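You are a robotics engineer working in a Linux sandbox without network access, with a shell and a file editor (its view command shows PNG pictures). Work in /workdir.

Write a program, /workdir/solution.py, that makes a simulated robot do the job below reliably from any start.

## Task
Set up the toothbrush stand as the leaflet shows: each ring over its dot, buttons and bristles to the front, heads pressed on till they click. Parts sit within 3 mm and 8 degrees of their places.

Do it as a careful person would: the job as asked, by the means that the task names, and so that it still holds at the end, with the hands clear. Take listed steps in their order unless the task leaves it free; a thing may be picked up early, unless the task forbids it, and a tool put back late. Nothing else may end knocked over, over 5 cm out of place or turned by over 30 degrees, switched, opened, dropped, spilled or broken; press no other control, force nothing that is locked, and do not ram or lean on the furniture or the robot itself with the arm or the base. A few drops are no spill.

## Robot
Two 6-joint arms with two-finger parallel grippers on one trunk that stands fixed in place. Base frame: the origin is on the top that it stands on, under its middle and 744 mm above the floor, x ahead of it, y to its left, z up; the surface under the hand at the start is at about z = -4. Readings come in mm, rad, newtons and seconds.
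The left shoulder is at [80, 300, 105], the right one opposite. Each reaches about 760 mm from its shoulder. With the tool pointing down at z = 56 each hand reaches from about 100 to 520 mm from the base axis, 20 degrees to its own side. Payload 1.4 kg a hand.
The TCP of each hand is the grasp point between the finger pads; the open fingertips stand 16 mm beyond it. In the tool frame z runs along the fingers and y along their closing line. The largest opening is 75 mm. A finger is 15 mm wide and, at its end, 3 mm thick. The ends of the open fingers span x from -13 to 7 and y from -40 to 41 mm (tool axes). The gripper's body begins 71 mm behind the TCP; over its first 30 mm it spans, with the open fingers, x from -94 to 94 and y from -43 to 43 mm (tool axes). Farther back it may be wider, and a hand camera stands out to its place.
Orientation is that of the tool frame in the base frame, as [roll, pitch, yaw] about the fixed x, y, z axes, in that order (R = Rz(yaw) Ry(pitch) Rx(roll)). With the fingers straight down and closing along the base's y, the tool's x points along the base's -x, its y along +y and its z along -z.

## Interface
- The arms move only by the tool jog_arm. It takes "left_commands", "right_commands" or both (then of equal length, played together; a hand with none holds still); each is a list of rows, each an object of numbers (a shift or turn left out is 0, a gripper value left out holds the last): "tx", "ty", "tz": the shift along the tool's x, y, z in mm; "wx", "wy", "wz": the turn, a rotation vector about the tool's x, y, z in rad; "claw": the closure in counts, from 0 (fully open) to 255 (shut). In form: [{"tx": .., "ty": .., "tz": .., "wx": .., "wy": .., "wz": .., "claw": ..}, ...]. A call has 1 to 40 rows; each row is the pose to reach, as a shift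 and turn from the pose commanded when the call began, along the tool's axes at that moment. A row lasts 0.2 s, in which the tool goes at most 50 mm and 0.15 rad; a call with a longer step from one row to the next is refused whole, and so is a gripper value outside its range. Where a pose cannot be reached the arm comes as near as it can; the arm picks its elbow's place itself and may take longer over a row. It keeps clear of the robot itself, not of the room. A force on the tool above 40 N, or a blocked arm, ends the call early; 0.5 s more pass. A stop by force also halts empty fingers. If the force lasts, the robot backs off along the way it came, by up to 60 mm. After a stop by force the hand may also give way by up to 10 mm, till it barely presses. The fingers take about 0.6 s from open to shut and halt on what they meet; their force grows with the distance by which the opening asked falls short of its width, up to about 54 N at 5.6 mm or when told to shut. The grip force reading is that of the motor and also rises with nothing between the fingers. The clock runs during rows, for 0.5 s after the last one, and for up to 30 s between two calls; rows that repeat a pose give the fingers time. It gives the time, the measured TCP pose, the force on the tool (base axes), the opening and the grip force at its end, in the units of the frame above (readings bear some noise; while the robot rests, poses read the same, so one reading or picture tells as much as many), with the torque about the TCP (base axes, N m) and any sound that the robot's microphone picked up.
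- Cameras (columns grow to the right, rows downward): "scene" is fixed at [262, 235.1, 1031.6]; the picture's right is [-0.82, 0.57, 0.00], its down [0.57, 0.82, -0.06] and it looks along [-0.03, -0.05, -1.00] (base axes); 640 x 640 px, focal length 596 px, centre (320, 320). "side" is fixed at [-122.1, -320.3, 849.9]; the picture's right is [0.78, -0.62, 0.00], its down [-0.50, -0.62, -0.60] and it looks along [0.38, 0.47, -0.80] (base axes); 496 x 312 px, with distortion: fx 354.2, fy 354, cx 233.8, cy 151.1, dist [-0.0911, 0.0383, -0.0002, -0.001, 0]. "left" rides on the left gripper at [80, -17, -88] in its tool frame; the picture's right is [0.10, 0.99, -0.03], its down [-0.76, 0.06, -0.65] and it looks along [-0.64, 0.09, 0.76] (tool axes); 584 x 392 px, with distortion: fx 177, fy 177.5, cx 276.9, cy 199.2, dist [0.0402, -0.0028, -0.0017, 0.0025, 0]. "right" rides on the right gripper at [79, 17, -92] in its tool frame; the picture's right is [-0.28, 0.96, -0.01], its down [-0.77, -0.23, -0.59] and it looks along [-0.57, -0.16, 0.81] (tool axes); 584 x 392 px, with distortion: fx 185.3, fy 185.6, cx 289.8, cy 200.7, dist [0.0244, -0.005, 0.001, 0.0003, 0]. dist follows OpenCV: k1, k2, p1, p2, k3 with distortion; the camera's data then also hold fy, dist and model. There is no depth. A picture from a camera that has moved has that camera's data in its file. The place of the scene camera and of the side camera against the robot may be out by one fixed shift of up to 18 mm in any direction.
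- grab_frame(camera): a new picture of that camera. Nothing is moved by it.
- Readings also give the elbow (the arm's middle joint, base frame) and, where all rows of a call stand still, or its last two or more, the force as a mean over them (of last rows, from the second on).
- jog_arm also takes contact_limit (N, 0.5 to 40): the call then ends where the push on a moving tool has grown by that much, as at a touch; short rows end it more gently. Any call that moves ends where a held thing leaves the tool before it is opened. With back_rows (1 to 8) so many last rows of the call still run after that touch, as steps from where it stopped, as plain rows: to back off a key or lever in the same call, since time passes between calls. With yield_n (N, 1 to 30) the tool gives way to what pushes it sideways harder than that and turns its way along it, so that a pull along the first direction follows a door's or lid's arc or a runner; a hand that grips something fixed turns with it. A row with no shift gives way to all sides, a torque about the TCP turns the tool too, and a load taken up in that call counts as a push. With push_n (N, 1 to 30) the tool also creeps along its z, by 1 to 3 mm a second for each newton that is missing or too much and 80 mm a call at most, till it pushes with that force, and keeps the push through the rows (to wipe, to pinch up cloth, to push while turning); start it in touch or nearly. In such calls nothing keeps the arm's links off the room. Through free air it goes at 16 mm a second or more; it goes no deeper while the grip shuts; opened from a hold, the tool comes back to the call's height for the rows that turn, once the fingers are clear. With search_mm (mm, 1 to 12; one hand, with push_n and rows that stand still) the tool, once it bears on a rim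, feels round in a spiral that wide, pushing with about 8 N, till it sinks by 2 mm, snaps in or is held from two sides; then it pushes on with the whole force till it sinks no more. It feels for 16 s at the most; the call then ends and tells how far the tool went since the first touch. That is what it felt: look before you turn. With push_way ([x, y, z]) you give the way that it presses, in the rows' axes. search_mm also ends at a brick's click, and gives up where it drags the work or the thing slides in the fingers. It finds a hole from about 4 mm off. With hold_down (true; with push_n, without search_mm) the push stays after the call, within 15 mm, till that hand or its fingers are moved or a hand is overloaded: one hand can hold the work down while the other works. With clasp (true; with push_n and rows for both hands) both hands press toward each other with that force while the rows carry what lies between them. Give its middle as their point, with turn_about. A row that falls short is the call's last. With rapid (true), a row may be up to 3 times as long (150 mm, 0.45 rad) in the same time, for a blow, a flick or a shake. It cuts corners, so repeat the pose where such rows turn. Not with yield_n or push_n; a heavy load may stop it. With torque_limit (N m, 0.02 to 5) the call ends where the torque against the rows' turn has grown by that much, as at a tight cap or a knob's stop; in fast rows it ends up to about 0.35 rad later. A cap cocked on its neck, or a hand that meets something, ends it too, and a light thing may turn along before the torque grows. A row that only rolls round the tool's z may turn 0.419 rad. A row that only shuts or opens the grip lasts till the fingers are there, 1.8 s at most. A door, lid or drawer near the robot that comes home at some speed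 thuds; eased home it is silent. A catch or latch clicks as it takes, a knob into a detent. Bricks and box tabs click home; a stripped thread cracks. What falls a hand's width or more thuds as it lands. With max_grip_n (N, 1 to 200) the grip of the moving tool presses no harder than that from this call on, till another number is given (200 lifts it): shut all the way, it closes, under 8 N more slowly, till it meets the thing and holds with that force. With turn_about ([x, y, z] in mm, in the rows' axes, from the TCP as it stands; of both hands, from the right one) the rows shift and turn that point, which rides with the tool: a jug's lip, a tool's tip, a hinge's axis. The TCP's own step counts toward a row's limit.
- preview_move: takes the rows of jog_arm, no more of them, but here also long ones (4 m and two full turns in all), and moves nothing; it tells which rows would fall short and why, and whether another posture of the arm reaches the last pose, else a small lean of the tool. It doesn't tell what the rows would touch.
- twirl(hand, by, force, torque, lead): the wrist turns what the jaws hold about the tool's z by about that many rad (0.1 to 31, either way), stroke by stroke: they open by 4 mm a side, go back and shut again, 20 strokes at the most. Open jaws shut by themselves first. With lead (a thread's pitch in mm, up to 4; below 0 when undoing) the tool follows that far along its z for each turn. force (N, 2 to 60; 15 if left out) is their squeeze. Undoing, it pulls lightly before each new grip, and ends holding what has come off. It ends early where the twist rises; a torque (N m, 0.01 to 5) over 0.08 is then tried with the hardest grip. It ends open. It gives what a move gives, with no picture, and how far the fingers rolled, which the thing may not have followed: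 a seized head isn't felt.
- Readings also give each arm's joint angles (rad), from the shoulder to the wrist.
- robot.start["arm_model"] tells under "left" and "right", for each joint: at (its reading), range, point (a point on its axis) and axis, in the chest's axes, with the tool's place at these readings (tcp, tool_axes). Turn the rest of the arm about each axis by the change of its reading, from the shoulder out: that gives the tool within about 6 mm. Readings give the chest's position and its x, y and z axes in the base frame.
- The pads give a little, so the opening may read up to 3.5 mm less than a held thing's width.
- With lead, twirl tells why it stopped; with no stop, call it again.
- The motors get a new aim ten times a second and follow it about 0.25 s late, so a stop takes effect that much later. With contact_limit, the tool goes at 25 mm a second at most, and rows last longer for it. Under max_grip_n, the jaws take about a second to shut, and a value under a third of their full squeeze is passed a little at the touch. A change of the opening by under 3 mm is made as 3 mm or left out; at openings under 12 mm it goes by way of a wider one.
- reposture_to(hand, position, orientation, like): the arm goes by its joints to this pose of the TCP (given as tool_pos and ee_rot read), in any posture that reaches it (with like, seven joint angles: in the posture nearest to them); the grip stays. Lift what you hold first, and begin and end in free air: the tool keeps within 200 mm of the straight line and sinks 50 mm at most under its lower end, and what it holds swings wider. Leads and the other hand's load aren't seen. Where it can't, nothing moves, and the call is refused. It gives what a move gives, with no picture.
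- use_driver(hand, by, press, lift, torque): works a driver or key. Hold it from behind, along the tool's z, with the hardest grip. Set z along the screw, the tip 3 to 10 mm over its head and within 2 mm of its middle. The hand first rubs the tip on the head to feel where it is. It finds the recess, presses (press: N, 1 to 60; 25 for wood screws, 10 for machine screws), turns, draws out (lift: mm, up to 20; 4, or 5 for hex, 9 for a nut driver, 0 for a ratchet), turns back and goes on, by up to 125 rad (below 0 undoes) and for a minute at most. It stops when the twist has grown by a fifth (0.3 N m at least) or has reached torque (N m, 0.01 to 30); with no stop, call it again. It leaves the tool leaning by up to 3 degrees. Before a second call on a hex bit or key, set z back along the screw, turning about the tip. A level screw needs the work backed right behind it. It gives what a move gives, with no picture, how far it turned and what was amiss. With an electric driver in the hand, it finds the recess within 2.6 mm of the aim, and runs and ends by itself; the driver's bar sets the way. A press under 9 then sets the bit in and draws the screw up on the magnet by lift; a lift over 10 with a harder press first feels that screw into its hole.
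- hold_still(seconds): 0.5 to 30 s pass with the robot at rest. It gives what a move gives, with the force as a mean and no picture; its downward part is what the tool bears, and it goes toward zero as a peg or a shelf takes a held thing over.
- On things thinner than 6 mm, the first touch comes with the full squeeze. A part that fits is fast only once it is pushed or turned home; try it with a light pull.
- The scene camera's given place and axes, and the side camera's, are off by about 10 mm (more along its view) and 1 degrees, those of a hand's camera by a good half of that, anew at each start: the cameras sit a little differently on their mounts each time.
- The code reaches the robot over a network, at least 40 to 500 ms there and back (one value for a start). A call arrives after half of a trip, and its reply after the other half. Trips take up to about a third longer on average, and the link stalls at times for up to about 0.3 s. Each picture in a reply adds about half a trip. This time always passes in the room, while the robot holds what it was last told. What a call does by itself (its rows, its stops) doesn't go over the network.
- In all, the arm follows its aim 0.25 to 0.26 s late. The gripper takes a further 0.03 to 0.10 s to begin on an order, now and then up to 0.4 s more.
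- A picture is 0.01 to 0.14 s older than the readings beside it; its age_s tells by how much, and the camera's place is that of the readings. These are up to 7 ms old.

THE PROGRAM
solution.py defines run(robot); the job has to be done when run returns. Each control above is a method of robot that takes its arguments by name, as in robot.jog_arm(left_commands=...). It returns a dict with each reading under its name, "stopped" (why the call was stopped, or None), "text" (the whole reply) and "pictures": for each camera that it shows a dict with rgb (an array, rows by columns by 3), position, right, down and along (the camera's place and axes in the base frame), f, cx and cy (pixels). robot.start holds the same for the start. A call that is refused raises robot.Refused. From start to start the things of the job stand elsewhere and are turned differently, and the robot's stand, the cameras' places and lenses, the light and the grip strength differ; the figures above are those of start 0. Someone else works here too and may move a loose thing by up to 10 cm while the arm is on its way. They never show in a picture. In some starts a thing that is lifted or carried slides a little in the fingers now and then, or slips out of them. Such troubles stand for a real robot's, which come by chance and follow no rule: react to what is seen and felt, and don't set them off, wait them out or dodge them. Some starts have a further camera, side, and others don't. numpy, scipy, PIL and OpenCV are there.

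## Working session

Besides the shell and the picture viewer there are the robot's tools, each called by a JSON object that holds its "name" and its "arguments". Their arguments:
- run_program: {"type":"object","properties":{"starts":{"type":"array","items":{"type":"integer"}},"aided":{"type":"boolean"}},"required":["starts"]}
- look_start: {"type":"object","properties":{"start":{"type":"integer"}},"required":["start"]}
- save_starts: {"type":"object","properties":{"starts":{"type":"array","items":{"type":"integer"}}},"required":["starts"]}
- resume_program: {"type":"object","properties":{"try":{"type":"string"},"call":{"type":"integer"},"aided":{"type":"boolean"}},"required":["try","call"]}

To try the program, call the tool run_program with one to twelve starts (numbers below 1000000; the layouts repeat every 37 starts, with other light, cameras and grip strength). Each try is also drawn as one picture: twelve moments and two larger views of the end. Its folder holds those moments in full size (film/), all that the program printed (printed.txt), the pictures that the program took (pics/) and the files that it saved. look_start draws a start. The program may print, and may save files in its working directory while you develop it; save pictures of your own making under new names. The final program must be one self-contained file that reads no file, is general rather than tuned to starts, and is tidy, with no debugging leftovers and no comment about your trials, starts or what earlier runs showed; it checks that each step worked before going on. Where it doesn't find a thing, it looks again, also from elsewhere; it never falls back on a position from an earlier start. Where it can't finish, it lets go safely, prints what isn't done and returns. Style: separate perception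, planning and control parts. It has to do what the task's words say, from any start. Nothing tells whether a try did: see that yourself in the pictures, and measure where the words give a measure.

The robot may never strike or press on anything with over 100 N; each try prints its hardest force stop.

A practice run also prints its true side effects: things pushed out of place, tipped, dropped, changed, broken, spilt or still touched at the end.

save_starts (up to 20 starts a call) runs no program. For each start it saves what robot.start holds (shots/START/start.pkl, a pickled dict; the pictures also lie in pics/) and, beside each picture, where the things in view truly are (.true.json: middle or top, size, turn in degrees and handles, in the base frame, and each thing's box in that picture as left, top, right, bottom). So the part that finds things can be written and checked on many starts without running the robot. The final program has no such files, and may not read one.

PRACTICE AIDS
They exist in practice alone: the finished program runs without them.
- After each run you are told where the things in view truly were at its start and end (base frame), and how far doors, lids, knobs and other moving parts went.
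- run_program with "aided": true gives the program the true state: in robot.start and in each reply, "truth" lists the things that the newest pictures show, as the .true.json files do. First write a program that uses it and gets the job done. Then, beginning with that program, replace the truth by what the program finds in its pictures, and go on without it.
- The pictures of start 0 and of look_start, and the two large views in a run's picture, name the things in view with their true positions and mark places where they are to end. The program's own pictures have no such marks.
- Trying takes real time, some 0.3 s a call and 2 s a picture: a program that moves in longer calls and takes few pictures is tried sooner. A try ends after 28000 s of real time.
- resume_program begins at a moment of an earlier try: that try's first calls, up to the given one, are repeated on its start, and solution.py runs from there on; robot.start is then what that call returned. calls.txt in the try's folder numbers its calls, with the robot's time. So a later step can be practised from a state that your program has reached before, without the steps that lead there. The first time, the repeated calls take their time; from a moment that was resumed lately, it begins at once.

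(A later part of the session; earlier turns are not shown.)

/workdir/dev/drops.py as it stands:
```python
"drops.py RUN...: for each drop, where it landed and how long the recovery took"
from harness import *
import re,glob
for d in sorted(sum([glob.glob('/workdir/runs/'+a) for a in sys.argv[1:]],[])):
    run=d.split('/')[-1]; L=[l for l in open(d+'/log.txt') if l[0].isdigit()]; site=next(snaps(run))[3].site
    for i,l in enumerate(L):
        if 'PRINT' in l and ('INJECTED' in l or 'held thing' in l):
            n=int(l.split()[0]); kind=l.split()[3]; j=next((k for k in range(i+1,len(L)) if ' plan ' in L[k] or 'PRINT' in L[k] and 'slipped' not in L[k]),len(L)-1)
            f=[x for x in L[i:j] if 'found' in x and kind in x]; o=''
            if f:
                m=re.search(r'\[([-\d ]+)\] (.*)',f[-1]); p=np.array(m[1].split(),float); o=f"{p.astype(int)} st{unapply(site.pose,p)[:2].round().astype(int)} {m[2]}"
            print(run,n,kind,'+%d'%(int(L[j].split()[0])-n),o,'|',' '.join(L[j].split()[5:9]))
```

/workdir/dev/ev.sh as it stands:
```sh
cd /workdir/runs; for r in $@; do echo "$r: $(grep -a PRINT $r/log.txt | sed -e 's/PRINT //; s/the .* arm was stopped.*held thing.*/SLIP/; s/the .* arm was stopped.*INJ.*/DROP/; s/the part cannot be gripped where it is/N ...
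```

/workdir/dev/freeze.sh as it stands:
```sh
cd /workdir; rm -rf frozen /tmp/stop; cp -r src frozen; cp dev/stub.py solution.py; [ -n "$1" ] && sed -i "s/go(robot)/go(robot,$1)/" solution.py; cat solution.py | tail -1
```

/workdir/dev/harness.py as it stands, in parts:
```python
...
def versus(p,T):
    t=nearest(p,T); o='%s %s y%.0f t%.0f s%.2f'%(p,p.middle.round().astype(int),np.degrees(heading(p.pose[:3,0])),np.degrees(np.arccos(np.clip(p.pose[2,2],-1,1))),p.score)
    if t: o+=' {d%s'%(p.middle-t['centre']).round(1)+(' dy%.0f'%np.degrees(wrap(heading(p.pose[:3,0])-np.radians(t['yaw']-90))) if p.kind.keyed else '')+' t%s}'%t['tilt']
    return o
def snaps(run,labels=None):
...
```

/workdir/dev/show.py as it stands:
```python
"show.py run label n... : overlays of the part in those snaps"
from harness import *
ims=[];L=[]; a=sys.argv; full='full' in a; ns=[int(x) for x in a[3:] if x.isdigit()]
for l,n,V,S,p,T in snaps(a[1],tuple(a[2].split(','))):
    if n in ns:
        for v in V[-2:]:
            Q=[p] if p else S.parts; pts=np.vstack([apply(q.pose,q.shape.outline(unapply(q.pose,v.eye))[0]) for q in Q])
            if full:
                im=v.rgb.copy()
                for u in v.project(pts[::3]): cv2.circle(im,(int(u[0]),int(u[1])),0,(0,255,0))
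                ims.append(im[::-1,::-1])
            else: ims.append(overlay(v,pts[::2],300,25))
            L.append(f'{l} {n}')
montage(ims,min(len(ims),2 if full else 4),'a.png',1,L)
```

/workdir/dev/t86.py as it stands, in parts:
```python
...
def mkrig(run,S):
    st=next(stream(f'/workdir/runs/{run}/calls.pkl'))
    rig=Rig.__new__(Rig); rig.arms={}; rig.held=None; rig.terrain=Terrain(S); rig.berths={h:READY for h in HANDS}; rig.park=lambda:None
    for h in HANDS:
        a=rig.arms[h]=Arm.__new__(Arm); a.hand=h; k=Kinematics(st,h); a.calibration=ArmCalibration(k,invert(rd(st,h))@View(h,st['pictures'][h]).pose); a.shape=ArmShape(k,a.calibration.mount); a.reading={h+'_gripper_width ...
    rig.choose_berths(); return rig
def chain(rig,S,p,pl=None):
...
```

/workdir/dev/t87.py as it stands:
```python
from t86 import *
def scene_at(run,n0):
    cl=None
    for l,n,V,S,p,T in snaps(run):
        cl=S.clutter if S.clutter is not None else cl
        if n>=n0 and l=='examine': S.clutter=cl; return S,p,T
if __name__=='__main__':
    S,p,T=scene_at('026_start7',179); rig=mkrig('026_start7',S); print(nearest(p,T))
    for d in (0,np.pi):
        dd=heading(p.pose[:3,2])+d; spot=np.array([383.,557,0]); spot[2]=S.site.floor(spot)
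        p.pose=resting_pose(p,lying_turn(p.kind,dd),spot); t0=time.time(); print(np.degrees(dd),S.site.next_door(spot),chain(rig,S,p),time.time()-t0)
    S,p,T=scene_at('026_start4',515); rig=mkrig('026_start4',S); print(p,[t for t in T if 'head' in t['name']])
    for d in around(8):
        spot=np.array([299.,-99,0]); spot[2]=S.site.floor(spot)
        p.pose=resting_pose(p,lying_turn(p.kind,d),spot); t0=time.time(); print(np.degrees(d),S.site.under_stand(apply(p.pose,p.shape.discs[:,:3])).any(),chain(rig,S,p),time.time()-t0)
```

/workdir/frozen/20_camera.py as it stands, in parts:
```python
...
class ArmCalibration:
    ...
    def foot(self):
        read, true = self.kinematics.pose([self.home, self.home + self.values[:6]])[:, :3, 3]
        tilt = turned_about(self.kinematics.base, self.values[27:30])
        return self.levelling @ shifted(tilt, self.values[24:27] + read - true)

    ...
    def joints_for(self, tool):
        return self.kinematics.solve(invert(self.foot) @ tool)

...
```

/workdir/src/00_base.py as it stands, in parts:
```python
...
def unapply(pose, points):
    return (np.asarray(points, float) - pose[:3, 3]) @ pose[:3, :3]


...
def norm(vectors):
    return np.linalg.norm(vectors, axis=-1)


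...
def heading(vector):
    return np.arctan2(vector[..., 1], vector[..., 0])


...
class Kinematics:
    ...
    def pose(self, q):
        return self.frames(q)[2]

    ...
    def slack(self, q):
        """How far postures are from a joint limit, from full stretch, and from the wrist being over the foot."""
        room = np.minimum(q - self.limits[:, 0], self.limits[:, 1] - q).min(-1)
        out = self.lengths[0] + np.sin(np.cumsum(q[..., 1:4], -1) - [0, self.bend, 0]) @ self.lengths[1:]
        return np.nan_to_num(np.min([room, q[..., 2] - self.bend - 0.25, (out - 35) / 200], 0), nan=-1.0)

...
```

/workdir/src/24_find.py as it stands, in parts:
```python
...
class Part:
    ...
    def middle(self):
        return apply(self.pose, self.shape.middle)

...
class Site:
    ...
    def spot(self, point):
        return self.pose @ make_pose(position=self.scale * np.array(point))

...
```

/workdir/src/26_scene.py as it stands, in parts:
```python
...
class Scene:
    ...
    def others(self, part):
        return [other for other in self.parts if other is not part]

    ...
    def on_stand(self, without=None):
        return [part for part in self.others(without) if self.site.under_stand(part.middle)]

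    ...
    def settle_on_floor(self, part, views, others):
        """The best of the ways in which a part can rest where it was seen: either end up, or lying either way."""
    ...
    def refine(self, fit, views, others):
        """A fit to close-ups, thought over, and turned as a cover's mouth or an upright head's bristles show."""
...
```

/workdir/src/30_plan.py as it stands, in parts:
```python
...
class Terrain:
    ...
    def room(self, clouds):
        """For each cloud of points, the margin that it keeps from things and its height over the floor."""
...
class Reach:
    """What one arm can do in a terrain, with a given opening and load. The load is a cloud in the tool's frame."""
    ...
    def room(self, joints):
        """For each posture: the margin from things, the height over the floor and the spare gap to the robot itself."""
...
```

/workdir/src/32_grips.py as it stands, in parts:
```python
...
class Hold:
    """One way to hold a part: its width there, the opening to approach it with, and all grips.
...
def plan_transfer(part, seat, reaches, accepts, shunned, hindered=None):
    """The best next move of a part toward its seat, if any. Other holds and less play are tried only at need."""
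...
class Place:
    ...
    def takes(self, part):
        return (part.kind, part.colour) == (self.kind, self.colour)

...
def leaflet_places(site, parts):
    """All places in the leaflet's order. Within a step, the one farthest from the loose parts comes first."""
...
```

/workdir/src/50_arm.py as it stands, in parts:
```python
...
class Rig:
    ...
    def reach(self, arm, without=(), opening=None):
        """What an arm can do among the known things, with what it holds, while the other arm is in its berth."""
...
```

View /workdir/pics/a.png

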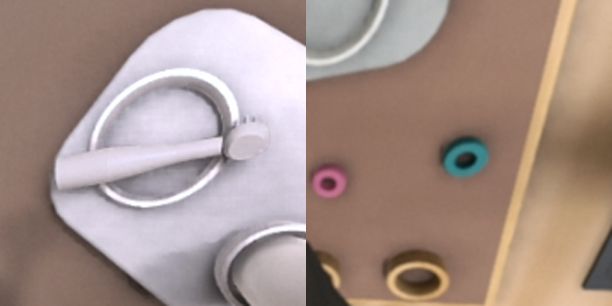

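```bash
cd /workdir/dev && cat > t94.py <<'E'
from t87 import *
for a in sys.argv[1:]:
    run,N=a.split(':'); cl=None
    for l,n,V,S,p,T in snaps(run):
        cl=S.clutter if S.clutter is not None else cl
        if n==int(N) and l=='examine': break
    S.clutter=cl; p.pose=S.refine(S.settle_on_floor(p,V,S.parts),V,S.others(p)).pose; rig=mkrig(run,S)
    print(a,versus(p,T),'ax',np.degrees(heading(p.pose[:3,2])).round(),unapply(S.site.pose,p.middle).round(),chain(rig,S,p))
    near=[q for q in S.parts if q is not p and q not in S.on_stand() and norm(q.middle-p.middle)<140]
    for q in near:
        RR={h:rig.reach(a,[q]) for h,a in rig.arms.items()}; pl=[x for x in leaflet_places(S.site,S.parts) if x.takes(q)][0]
        x=plan_transfer(q,S.site.spot(pl.spot),RR,None,[],p); print('   ',q,q.middle.round(),x and (x.cost,x.goal[:3,3],x.goal[2,2]))
    S.parts=[q for q in S.parts if q not in near]; print('   alone',chain(rig,S,p))
E
python t94.py 027_start11:508 027_start11:1008 027_start50:443 027_start8:1015 027_start8:1011;  python show.py 027_start11 examine 1008 full; sed -n 62,86p ../src/21_colour.py; sed -n 7,27p ../src/22_edges.py;  sed -n 37,88p ../src/22_edges.py
```

```text
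027_start11:508 teal ring [411 143  11] y0 t0 s0.73 {d[-0.7  1.2  2.4] t180} ax 0.0 [-161.  -57.    4.]  NONE
    mint cup [399. 171.  45.] (np.float64(4.193257876995205), array([395.  , 295.  ,   7.15]), np.float64(1.0))
            length = (way ** 2).sum(-1) + 0.003
            progress = (step * way).sum(-1) / length
            stray = ((step - progress[..., None] * way) ** 2 / self.STRESS).sum(-1)
            straight = np.exp(-0.5 * stray / (0.002 + 0.12 * length * progress ** 2))
            best = np.maximum(best, np.clip(np.minimum(progress / 0.5, 2.6 - progress), 0, 1) * straight)
        return best


def level_grid(low, high, step, height):
    """A grid of points on a level, indexed by x and y."""
    x, y = np.meshgrid(np.arange(low[0], high[0], step), np.arange(low[1], high[1], step), indexing="ij")
    return np.stack([x, y, np.full(x.shape, height)], -1).astype(float)


def common_tints(views, points):
    """The median tint that the pictures show at each point of a grid, and how many show it."""
    layers = np.full((len(views),) + points.shape, np.inf, np.float32)
    for layer, view in zip(layers, views):
        pixels, sight = view.project(points), view.eye - points
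        seen = view.shows(pixels) & (sight[..., 2] > 0.25 * norm(sight)) & (norm(sight) < 3 * view.focal[0])
        layer[seen] = view.sample(view.tints, pixels, cv2.INTER_LINEAR)[seen]
    counts = np.isfinite(layers[..., 0]).sum(0)
    layers.sort(0)
    middle = [np.take_along_axis(layers, index[None, ..., None], 0)[0] for index in ((counts - 1) // 2, counts // 2)]
    return np.nan_to_num((middle[0] + middle[1]) / 2, posinf=0.0), counts
def find_edges(view, points, outward, reach):
    """Looks across projected outline points for the nearest strong edge.

    Returns how many pixels outward each edge lies, the directions of the search and a weight for each.
    """
    pixels = view.project(points)
    along = unit(view.project(points + 0.1 * np.cross(unit(points - view.eye), outward)) - pixels)
    across = along[:, ::-1] * [1, -1]
    steps = np.arange(-np.ceil(2 * reach) - 2, np.ceil(2 * reach) + 3) / 2
    line = pixels[:, None] + steps[:, None] * across[:, None]
    strips = view.sample(view.levels, np.hstack([line + side * along[:, None] for side in (-0.8, 0, 0.8)]))
    profile = strips.reshape(len(points), 3, len(steps), 3).mean(1)
    slope = norm(profile[:, 2:] - profile[:, :-2])
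    before, here, after, steps = slope[:, :-2], slope[:, 1:-1], slope[:, 2:], steps[2:-2]
    score = np.sqrt(here) * ((here >= before) & (here > after)) * np.exp(-0.5 * (steps / reach) ** 2)
    pick = np.arange(len(points)), score.argmax(1)
    before, here, after = before[pick], here[pick], after[pick]
    offset = steps[pick[1]] + np.clip(0.25 * (after - before) / np.maximum(2 * here - before - after, 1e-6), -0.3, 0.3)
    return offset, across, (score[pick] > 0) * np.clip((here - 4) / 12, 0, 1)


@dataclass
class Fit:
    """A fitted pose, the growth in size, the share of the outline that lies on edges, and the share in view."""
    pose: np.ndarray
    growth: float
    support: float
    seen: float


def fit_outline(shape, pose, views, freedom, others=(), reach=4.0, pivot=None, growth=0.0):
    """Moves a shape until its outline lies on the pictures' edges.

    The columns of freedom are the likely errors of the pose: shifts and turns about the pivot.
    Each picture may be out by a small shift of its own, and all edges by a common swell.
    """
    pivot = apply(pose, shape.middle) if pivot is None else pivot
    size = freedom.shape[1]
    values = np.zeros(size + 2 + 2 * len(views))

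    def current():
        motion = freedom @ values[:size]
        return shifted(turned_about(pivot, motion[3:]) @ pose, motion[:3]), pivot + motion[:3], 1 + growth * values[size]

    for span in np.maximum(reach * 0.72 ** np.arange(8), 1.5):
        moved, centre, grown = current()
        normal, pull = np.eye(len(values)), -values.copy()
        on_edge = in_view = best_share = 0.0
        for k, view in enumerate(views):
            points, outward = shape.outline(unapply(moved, view.eye))
            points, outward = apply(moved, grown * points), outward @ moved[:3, :3].T
            seen = open_to_view(view, points, others)
            if seen.sum() < 5:
                continue
            points, outward, pixel = points[seen], outward[seen], view.pixel_size(centre)
            offsets, across, weights = find_edges(view, points, outward, span)
            gradient = ((view.project(points[:, None] + 0.1 * np.eye(3)) - view.project(points)[:, None])
                        * across[:, None]).sum(2) / 0.1
            slopes = np.zeros((len(points), len(values)))
            slopes[:, :size] = np.hstack([gradient, np.cross(points - centre, gradient)]) @ freedom
            slopes[:, size] = growth * (gradient * (points - moved[:3, 3])).sum(1)
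            slopes[:, size + 1] = 0.2
            slopes[:, size + 2 + 2 * k:size + 4 + 2 * k] = across * view.doubt / pixel
            errors = offsets - slopes[:, size + 1:] @ values[size + 1:]
            worth = min(1.0, 1.2 / pixel) ** 2
            on_edge += worth * ((weights > 0.15) & (abs(errors) < max(0.8, 0.7 / pixel))).sum()
            in_view, best_share = in_view + worth * len(points), max(best_share, seen.mean())
            weights = worth * weights / (1 + (errors / (0.35 * span)) ** 2) / 0.8 ** 2
            normal += slopes.T @ (slopes * weights[:, None])
            pull += slopes.T @ (weights * errors)
        values += np.linalg.solve(normal, pull)
    moved, _, grown = current()
    return Fit(moved, grown, on_edge / max(in_view, 1e-6), best_share)Traceback (most recent call last):
  File "/workdir/dev/t94.py", line 13, in <module>
    S.parts=[q for q in S.parts if q not in near]; print('   alone',chain(rig,S,p))
                                                                    ~~~~~^^^^^^^^^
  File "/workdir/dev/t86.py", line 13, in chain
    x=plan_transfer(p,S.site.spot(pl.spot),RR,lambda h,q:RR[h].room(np.array(q))[2].min()>-17,[])
  File "/workdir/src/32_grips.py", line 205, in plan_transfer
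    for plan in GripPlanner(part, seat, hold, opened, shunned).plans(rises, accepts, hindered):
                ~~~~~~~~~~~~~~~~~~~~~~~~~~~~~~~~~~~~~~~~~~~~~~~~~~~~^^^^^^^^^^^^^^^^^^^^^^^^^^
  File "/workdir/src/32_grips.py", line 142, in plans
    yield self.best(self.link(start, end) + facing, seat, True)
                                                    ^^^^
NameError: name 'seat' is not defined. Did you mean: 'self.seat'?
Traceback (most recent call last):
  File "/workdir/dev/show.py", line 14, in <module>
    montage(ims,min(len(ims),2 if full else 4),'a.png',1,L)
    ~~~~~~~^^^^^^^^^^^^^^^^^^^^^^^^^^^^^^^^^^^^^^^^^^^^^^^^
  File "/workdir/dev/common.py", line 15, in montage
    h=max(i.shape[0] for i in ims); w=max(i.shape[1] for i in ims); rows=-(-len(ims)//cols)
ValueError: max() iterable argument is empty
```

```bash
cd /workdir/dev && sed -i 's/+ facing, seat, True)/+ facing, self.seat, True)/' ../src/32_grips.py; awk '$1>=985 && $1<=1010' ../runs/027_start11/log.txt | grep found | tail -2; N=$(awk '$1<=1008 && $2=="examine"{n=$1}END{print n}' ../runs/027_start11/log.txt); python t94.py 027_start11:508 027_start11:$N 027_start50:443 027_start8:1015 027_start8:1011;  python show.py 027_start11 examine $N full
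```

```text
1001    found mint cup [254 -40  62] y0 t0 s0.75 {d[-0.9 -0.8  1.7] t0}
1005    found mint cup [120 217  22] y-89 t86 s0.83 {d[-0.6 -0.1  1.9] t86}
027_start11:508 teal ring [411 143  11] y0 t0 s0.73 {d[-0.7  1.2  2.4] t180} ax 0.0 [-161.  -57.    4.]  NONE
    mint cup [399. 171.  45.] (np.float64(4.193257876995205), array([395.  , 295.  ,   7.15]), np.float64(1.0))
   alone  L3
027_start11:1005 mint cup [120 217  22] y-89 t86 s0.87 {d[-0.6 -0.1  1.9] t86} ax -89.0 [ 129. -136.   15.]  NONE
   alone  NONE
027_start50:443 white head [ 300 -476    8] y-104 t89 s0.79 {d[-1.2 -0.2  2. ] dy89 t92} ax -12.0 [-90. 132.   7.]  R14 rest[ 365. -245.    9.]LY R8 rest[ 320. -125.   36.] R2
    mint cup [ 299. -533.   38.] (np.float64(4.006832641395551), array([ 290.  , -110.  ,    0.77]), np.float64(1.0))
    blue cover [ 351. -588.   14.] (np.float64(4.82630065869496), array([ 230.  , -110.  ,    0.77]), np.float64(1.0))
   alone  R12 rest[ 365. -245.    9.]LY R8 rest[ 320. -125.   36.] R2
027_start8:1015 white head [167  16   3] y119 t89 s0.72 {d[ 3.9 -1.3 -3.8] dy-101 t98} ax -152.0 [ 110. -146.    0.]  L14 rest[275.  85.  12.]LY L7 rest[275.  85.  39.] R2
   alone  L14 rest[275.  85.  12.]LY L7 rest[275.  85.  39.] R2
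027_start8:1011 white head [165  16  10] y120 t104 s0.72 {d[ 2.5 -1.3  2.9] dy-100 t98} ax -149.0 [ 111. -145.    7.]  R11 rest[275.  85.  12.]LY L6 rest[275.  85.  39.] R2
   alone  R11 rest[275.  85.  12.]LY L6 rest[275.  85.  39.] R2
```

View /workdir/pics/a.png

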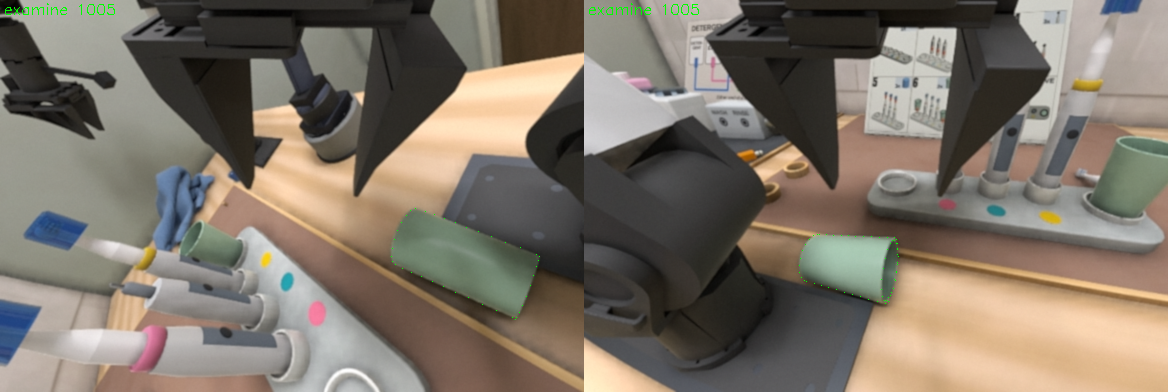

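```bash
cd /workdir/dev && for g in 87 62 37; do sed "s/^for a in/Rig.ARM_GAP=$g\nfor a in/" t94.py > /tmp/t94b.py; PYTHONPATH=. python /tmp/t94b.py 027_start11:1005 | head -1; done; grep -ah "other arm" ../runs/02*/log.txt | cut -c1-170 | head
```

```text
Traceback (most recent call last):
  File "/tmp/t94b.py", line 1, in <module>
    from t87 import *
  File "/workdir/dev/t87.py", line 1, in <module>
    from t86 import *
  File "/workdir/dev/t86.py", line 1, in <module>
    from harness import *
  File "/workdir/dev/harness.py", line 4, in <module>
    import lib; from lib import *
    ^^^^^^^^^^
  File "/workdir/dev/lib.py", line 4, in <module>
    from common import *
  File "/workdir/dev/common.py", line 10, in <module>
    import cv2
ModuleNotFoundError: No module named 'cv2'
Traceback (most recent call last):
  File "/tmp/t94b.py", line 1, in <module>
    from t87 import *
  File "/workdir/dev/t87.py", line 1, in <module>
    from t86 import *
  File "/workdir/dev/t86.py", line 1, in <module>
    from harness import *
  File "/workdir/dev/harness.py", line 4, in <module>
    import lib; from lib import *
    ^^^^^^^^^^
  File "/workdir/dev/lib.py", line 4, in <module>
    from common import *
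  File "/workdir/dev/common.py", line 10, in <module>
    import cv2
ModuleNotFoundError: No module named 'cv2'
Traceback (most recent call last):
  File "/tmp/t94b.py", line 1, in <module>
    from t87 import *
  File "/workdir/dev/t87.py", line 1, in <module>
    from t86 import *
  File "/workdir/dev/t86.py", line 1, in <module>
    from harness import *
  File "/workdir/dev/harness.py", line 4, in <module>
    import lib; from lib import *
    ^^^^^^^^^^
  File "/workdir/dev/lib.py", line 4, in <module>
    from common import *
  File "/workdir/dev/common.py", line 10, in <module>
    import cv2
ModuleNotFoundError: No module named 'cv2'
```

```bash
cd /workdir/dev && for g in 87 62 37; do sed "s/^for a in/Rig.ARM_GAP=$g\nfor a in/" t94.py > t94b.py; python t94b.py 027_start11:1005 2>&1 | head -1; done
```

```text
027_start11:1005 mint cup [120 217  22] y-89 t86 s0.87 {d[-0.6 -0.1  1.9] t86} ax -89.0 [ 129. -136.   15.]  NONE
027_start11:1005 mint cup [120 217  22] y-89 t86 s0.87 {d[-0.6 -0.1  1.9] t86} ax -89.0 [ 129. -136.   15.]  NONE
027_start11:1005 mint cup [120 217  22] y-89 t86 s0.87 {d[-0.6 -0.1  1.9] t86} ax -89.0 [ 129. -136.   15.]  NONE
```

```bash
cd /workdir/dev && cat >> t94b.py <<'E'
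    for g in (112,37):
      Rig.ARM_GAP=g
      for hand in HANDS:
        R=rig.reach(rig.arms[hand],[p])
        for hh,dp in HANDLINGS[CUP].holds:
            hold=Hold(p,hh,dp,8); r=replace(R,opening=hold.opening); tools=(p.pose@hold.grips)[hold.fits_hand[:,0]].reshape(-1,4,4); ok=(abs(tools[:,2,1])<.45)&(tools[:,2,2]<.3); tools=tools[ok]; q=r.calibration.joints_for(tools); ok=r.calibration.slack(q)>.05; m,h,gg=r.room(q[ok]); print(g,hand,hh,ok.sum(),(m>0).sum(),(h>-.8).sum(),(gg>-28).sum(),((m>0)&(h>-.8)&(gg>-28)).sum(),gg[(m>0)&(h>-.8)].max(initial=-99))
E
python t94b.py 027_start11:1005
```

```text
027_start11:1005 mint cup [120 217  22] y-89 t86 s0.87 {d[-0.6 -0.1  1.9] t86} ax -89.0 [ 129. -136.   15.]  NONE
   alone  NONE
112 left 64 148 49 53 46 5 -24.861454010009766
112 left 42 219 60 106 12 4 -26.828460693359375
112 left 20 239 53 105 11 4 -26.41791534423828
112 right 64 94 0 24 94 0 -99.0
112 right 42 88 0 44 88 0 -99.0
112 right 20 82 0 37 82 0 -99.0
37 left 64 148 49 53 46 5 -24.861454010009766
37 left 42 219 60 106 12 4 -26.828460693359375
37 left 20 239 53 105 11 4 -26.41791534423828
37 right 64 94 0 24 94 0 -99.0
37 right 42 88 0 44 88 0 -99.0
37 right 20 82 0 37 82 0 -99.0
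```

```bash
cd /workdir
cd dev; (python t46.py 0 > o0.txt 2>&1 & python t46.py 1 > o1.txt 2>&1; wait); cat o0.txt o1.txt | grep -o "|he [LR][0-9]*\|NONE\|Error" | tr -d '\n'; cd ..; python dev/build.py; sh dev/freeze.sh
```

```text
|he R5|he R6|he R6|he L4|he R4|he L4|he R3|he R3|he R3|he R3|he R4|he R3|he R7|he R3|he R7|he R3|he R4|he R6|he R4|he R2|he R7|he R3|he R6|he R3|he R3|he R4|he R7|he R4|he R6|he R4|he L3|he R3|he R3|he R2|he R6|he R6|he R3|he R4|he R6|he R2|he R3|he R7unused ['force']
undefined []
lines 2771 long [1256, 1719]
def run(robot): harness.go(robot)
```

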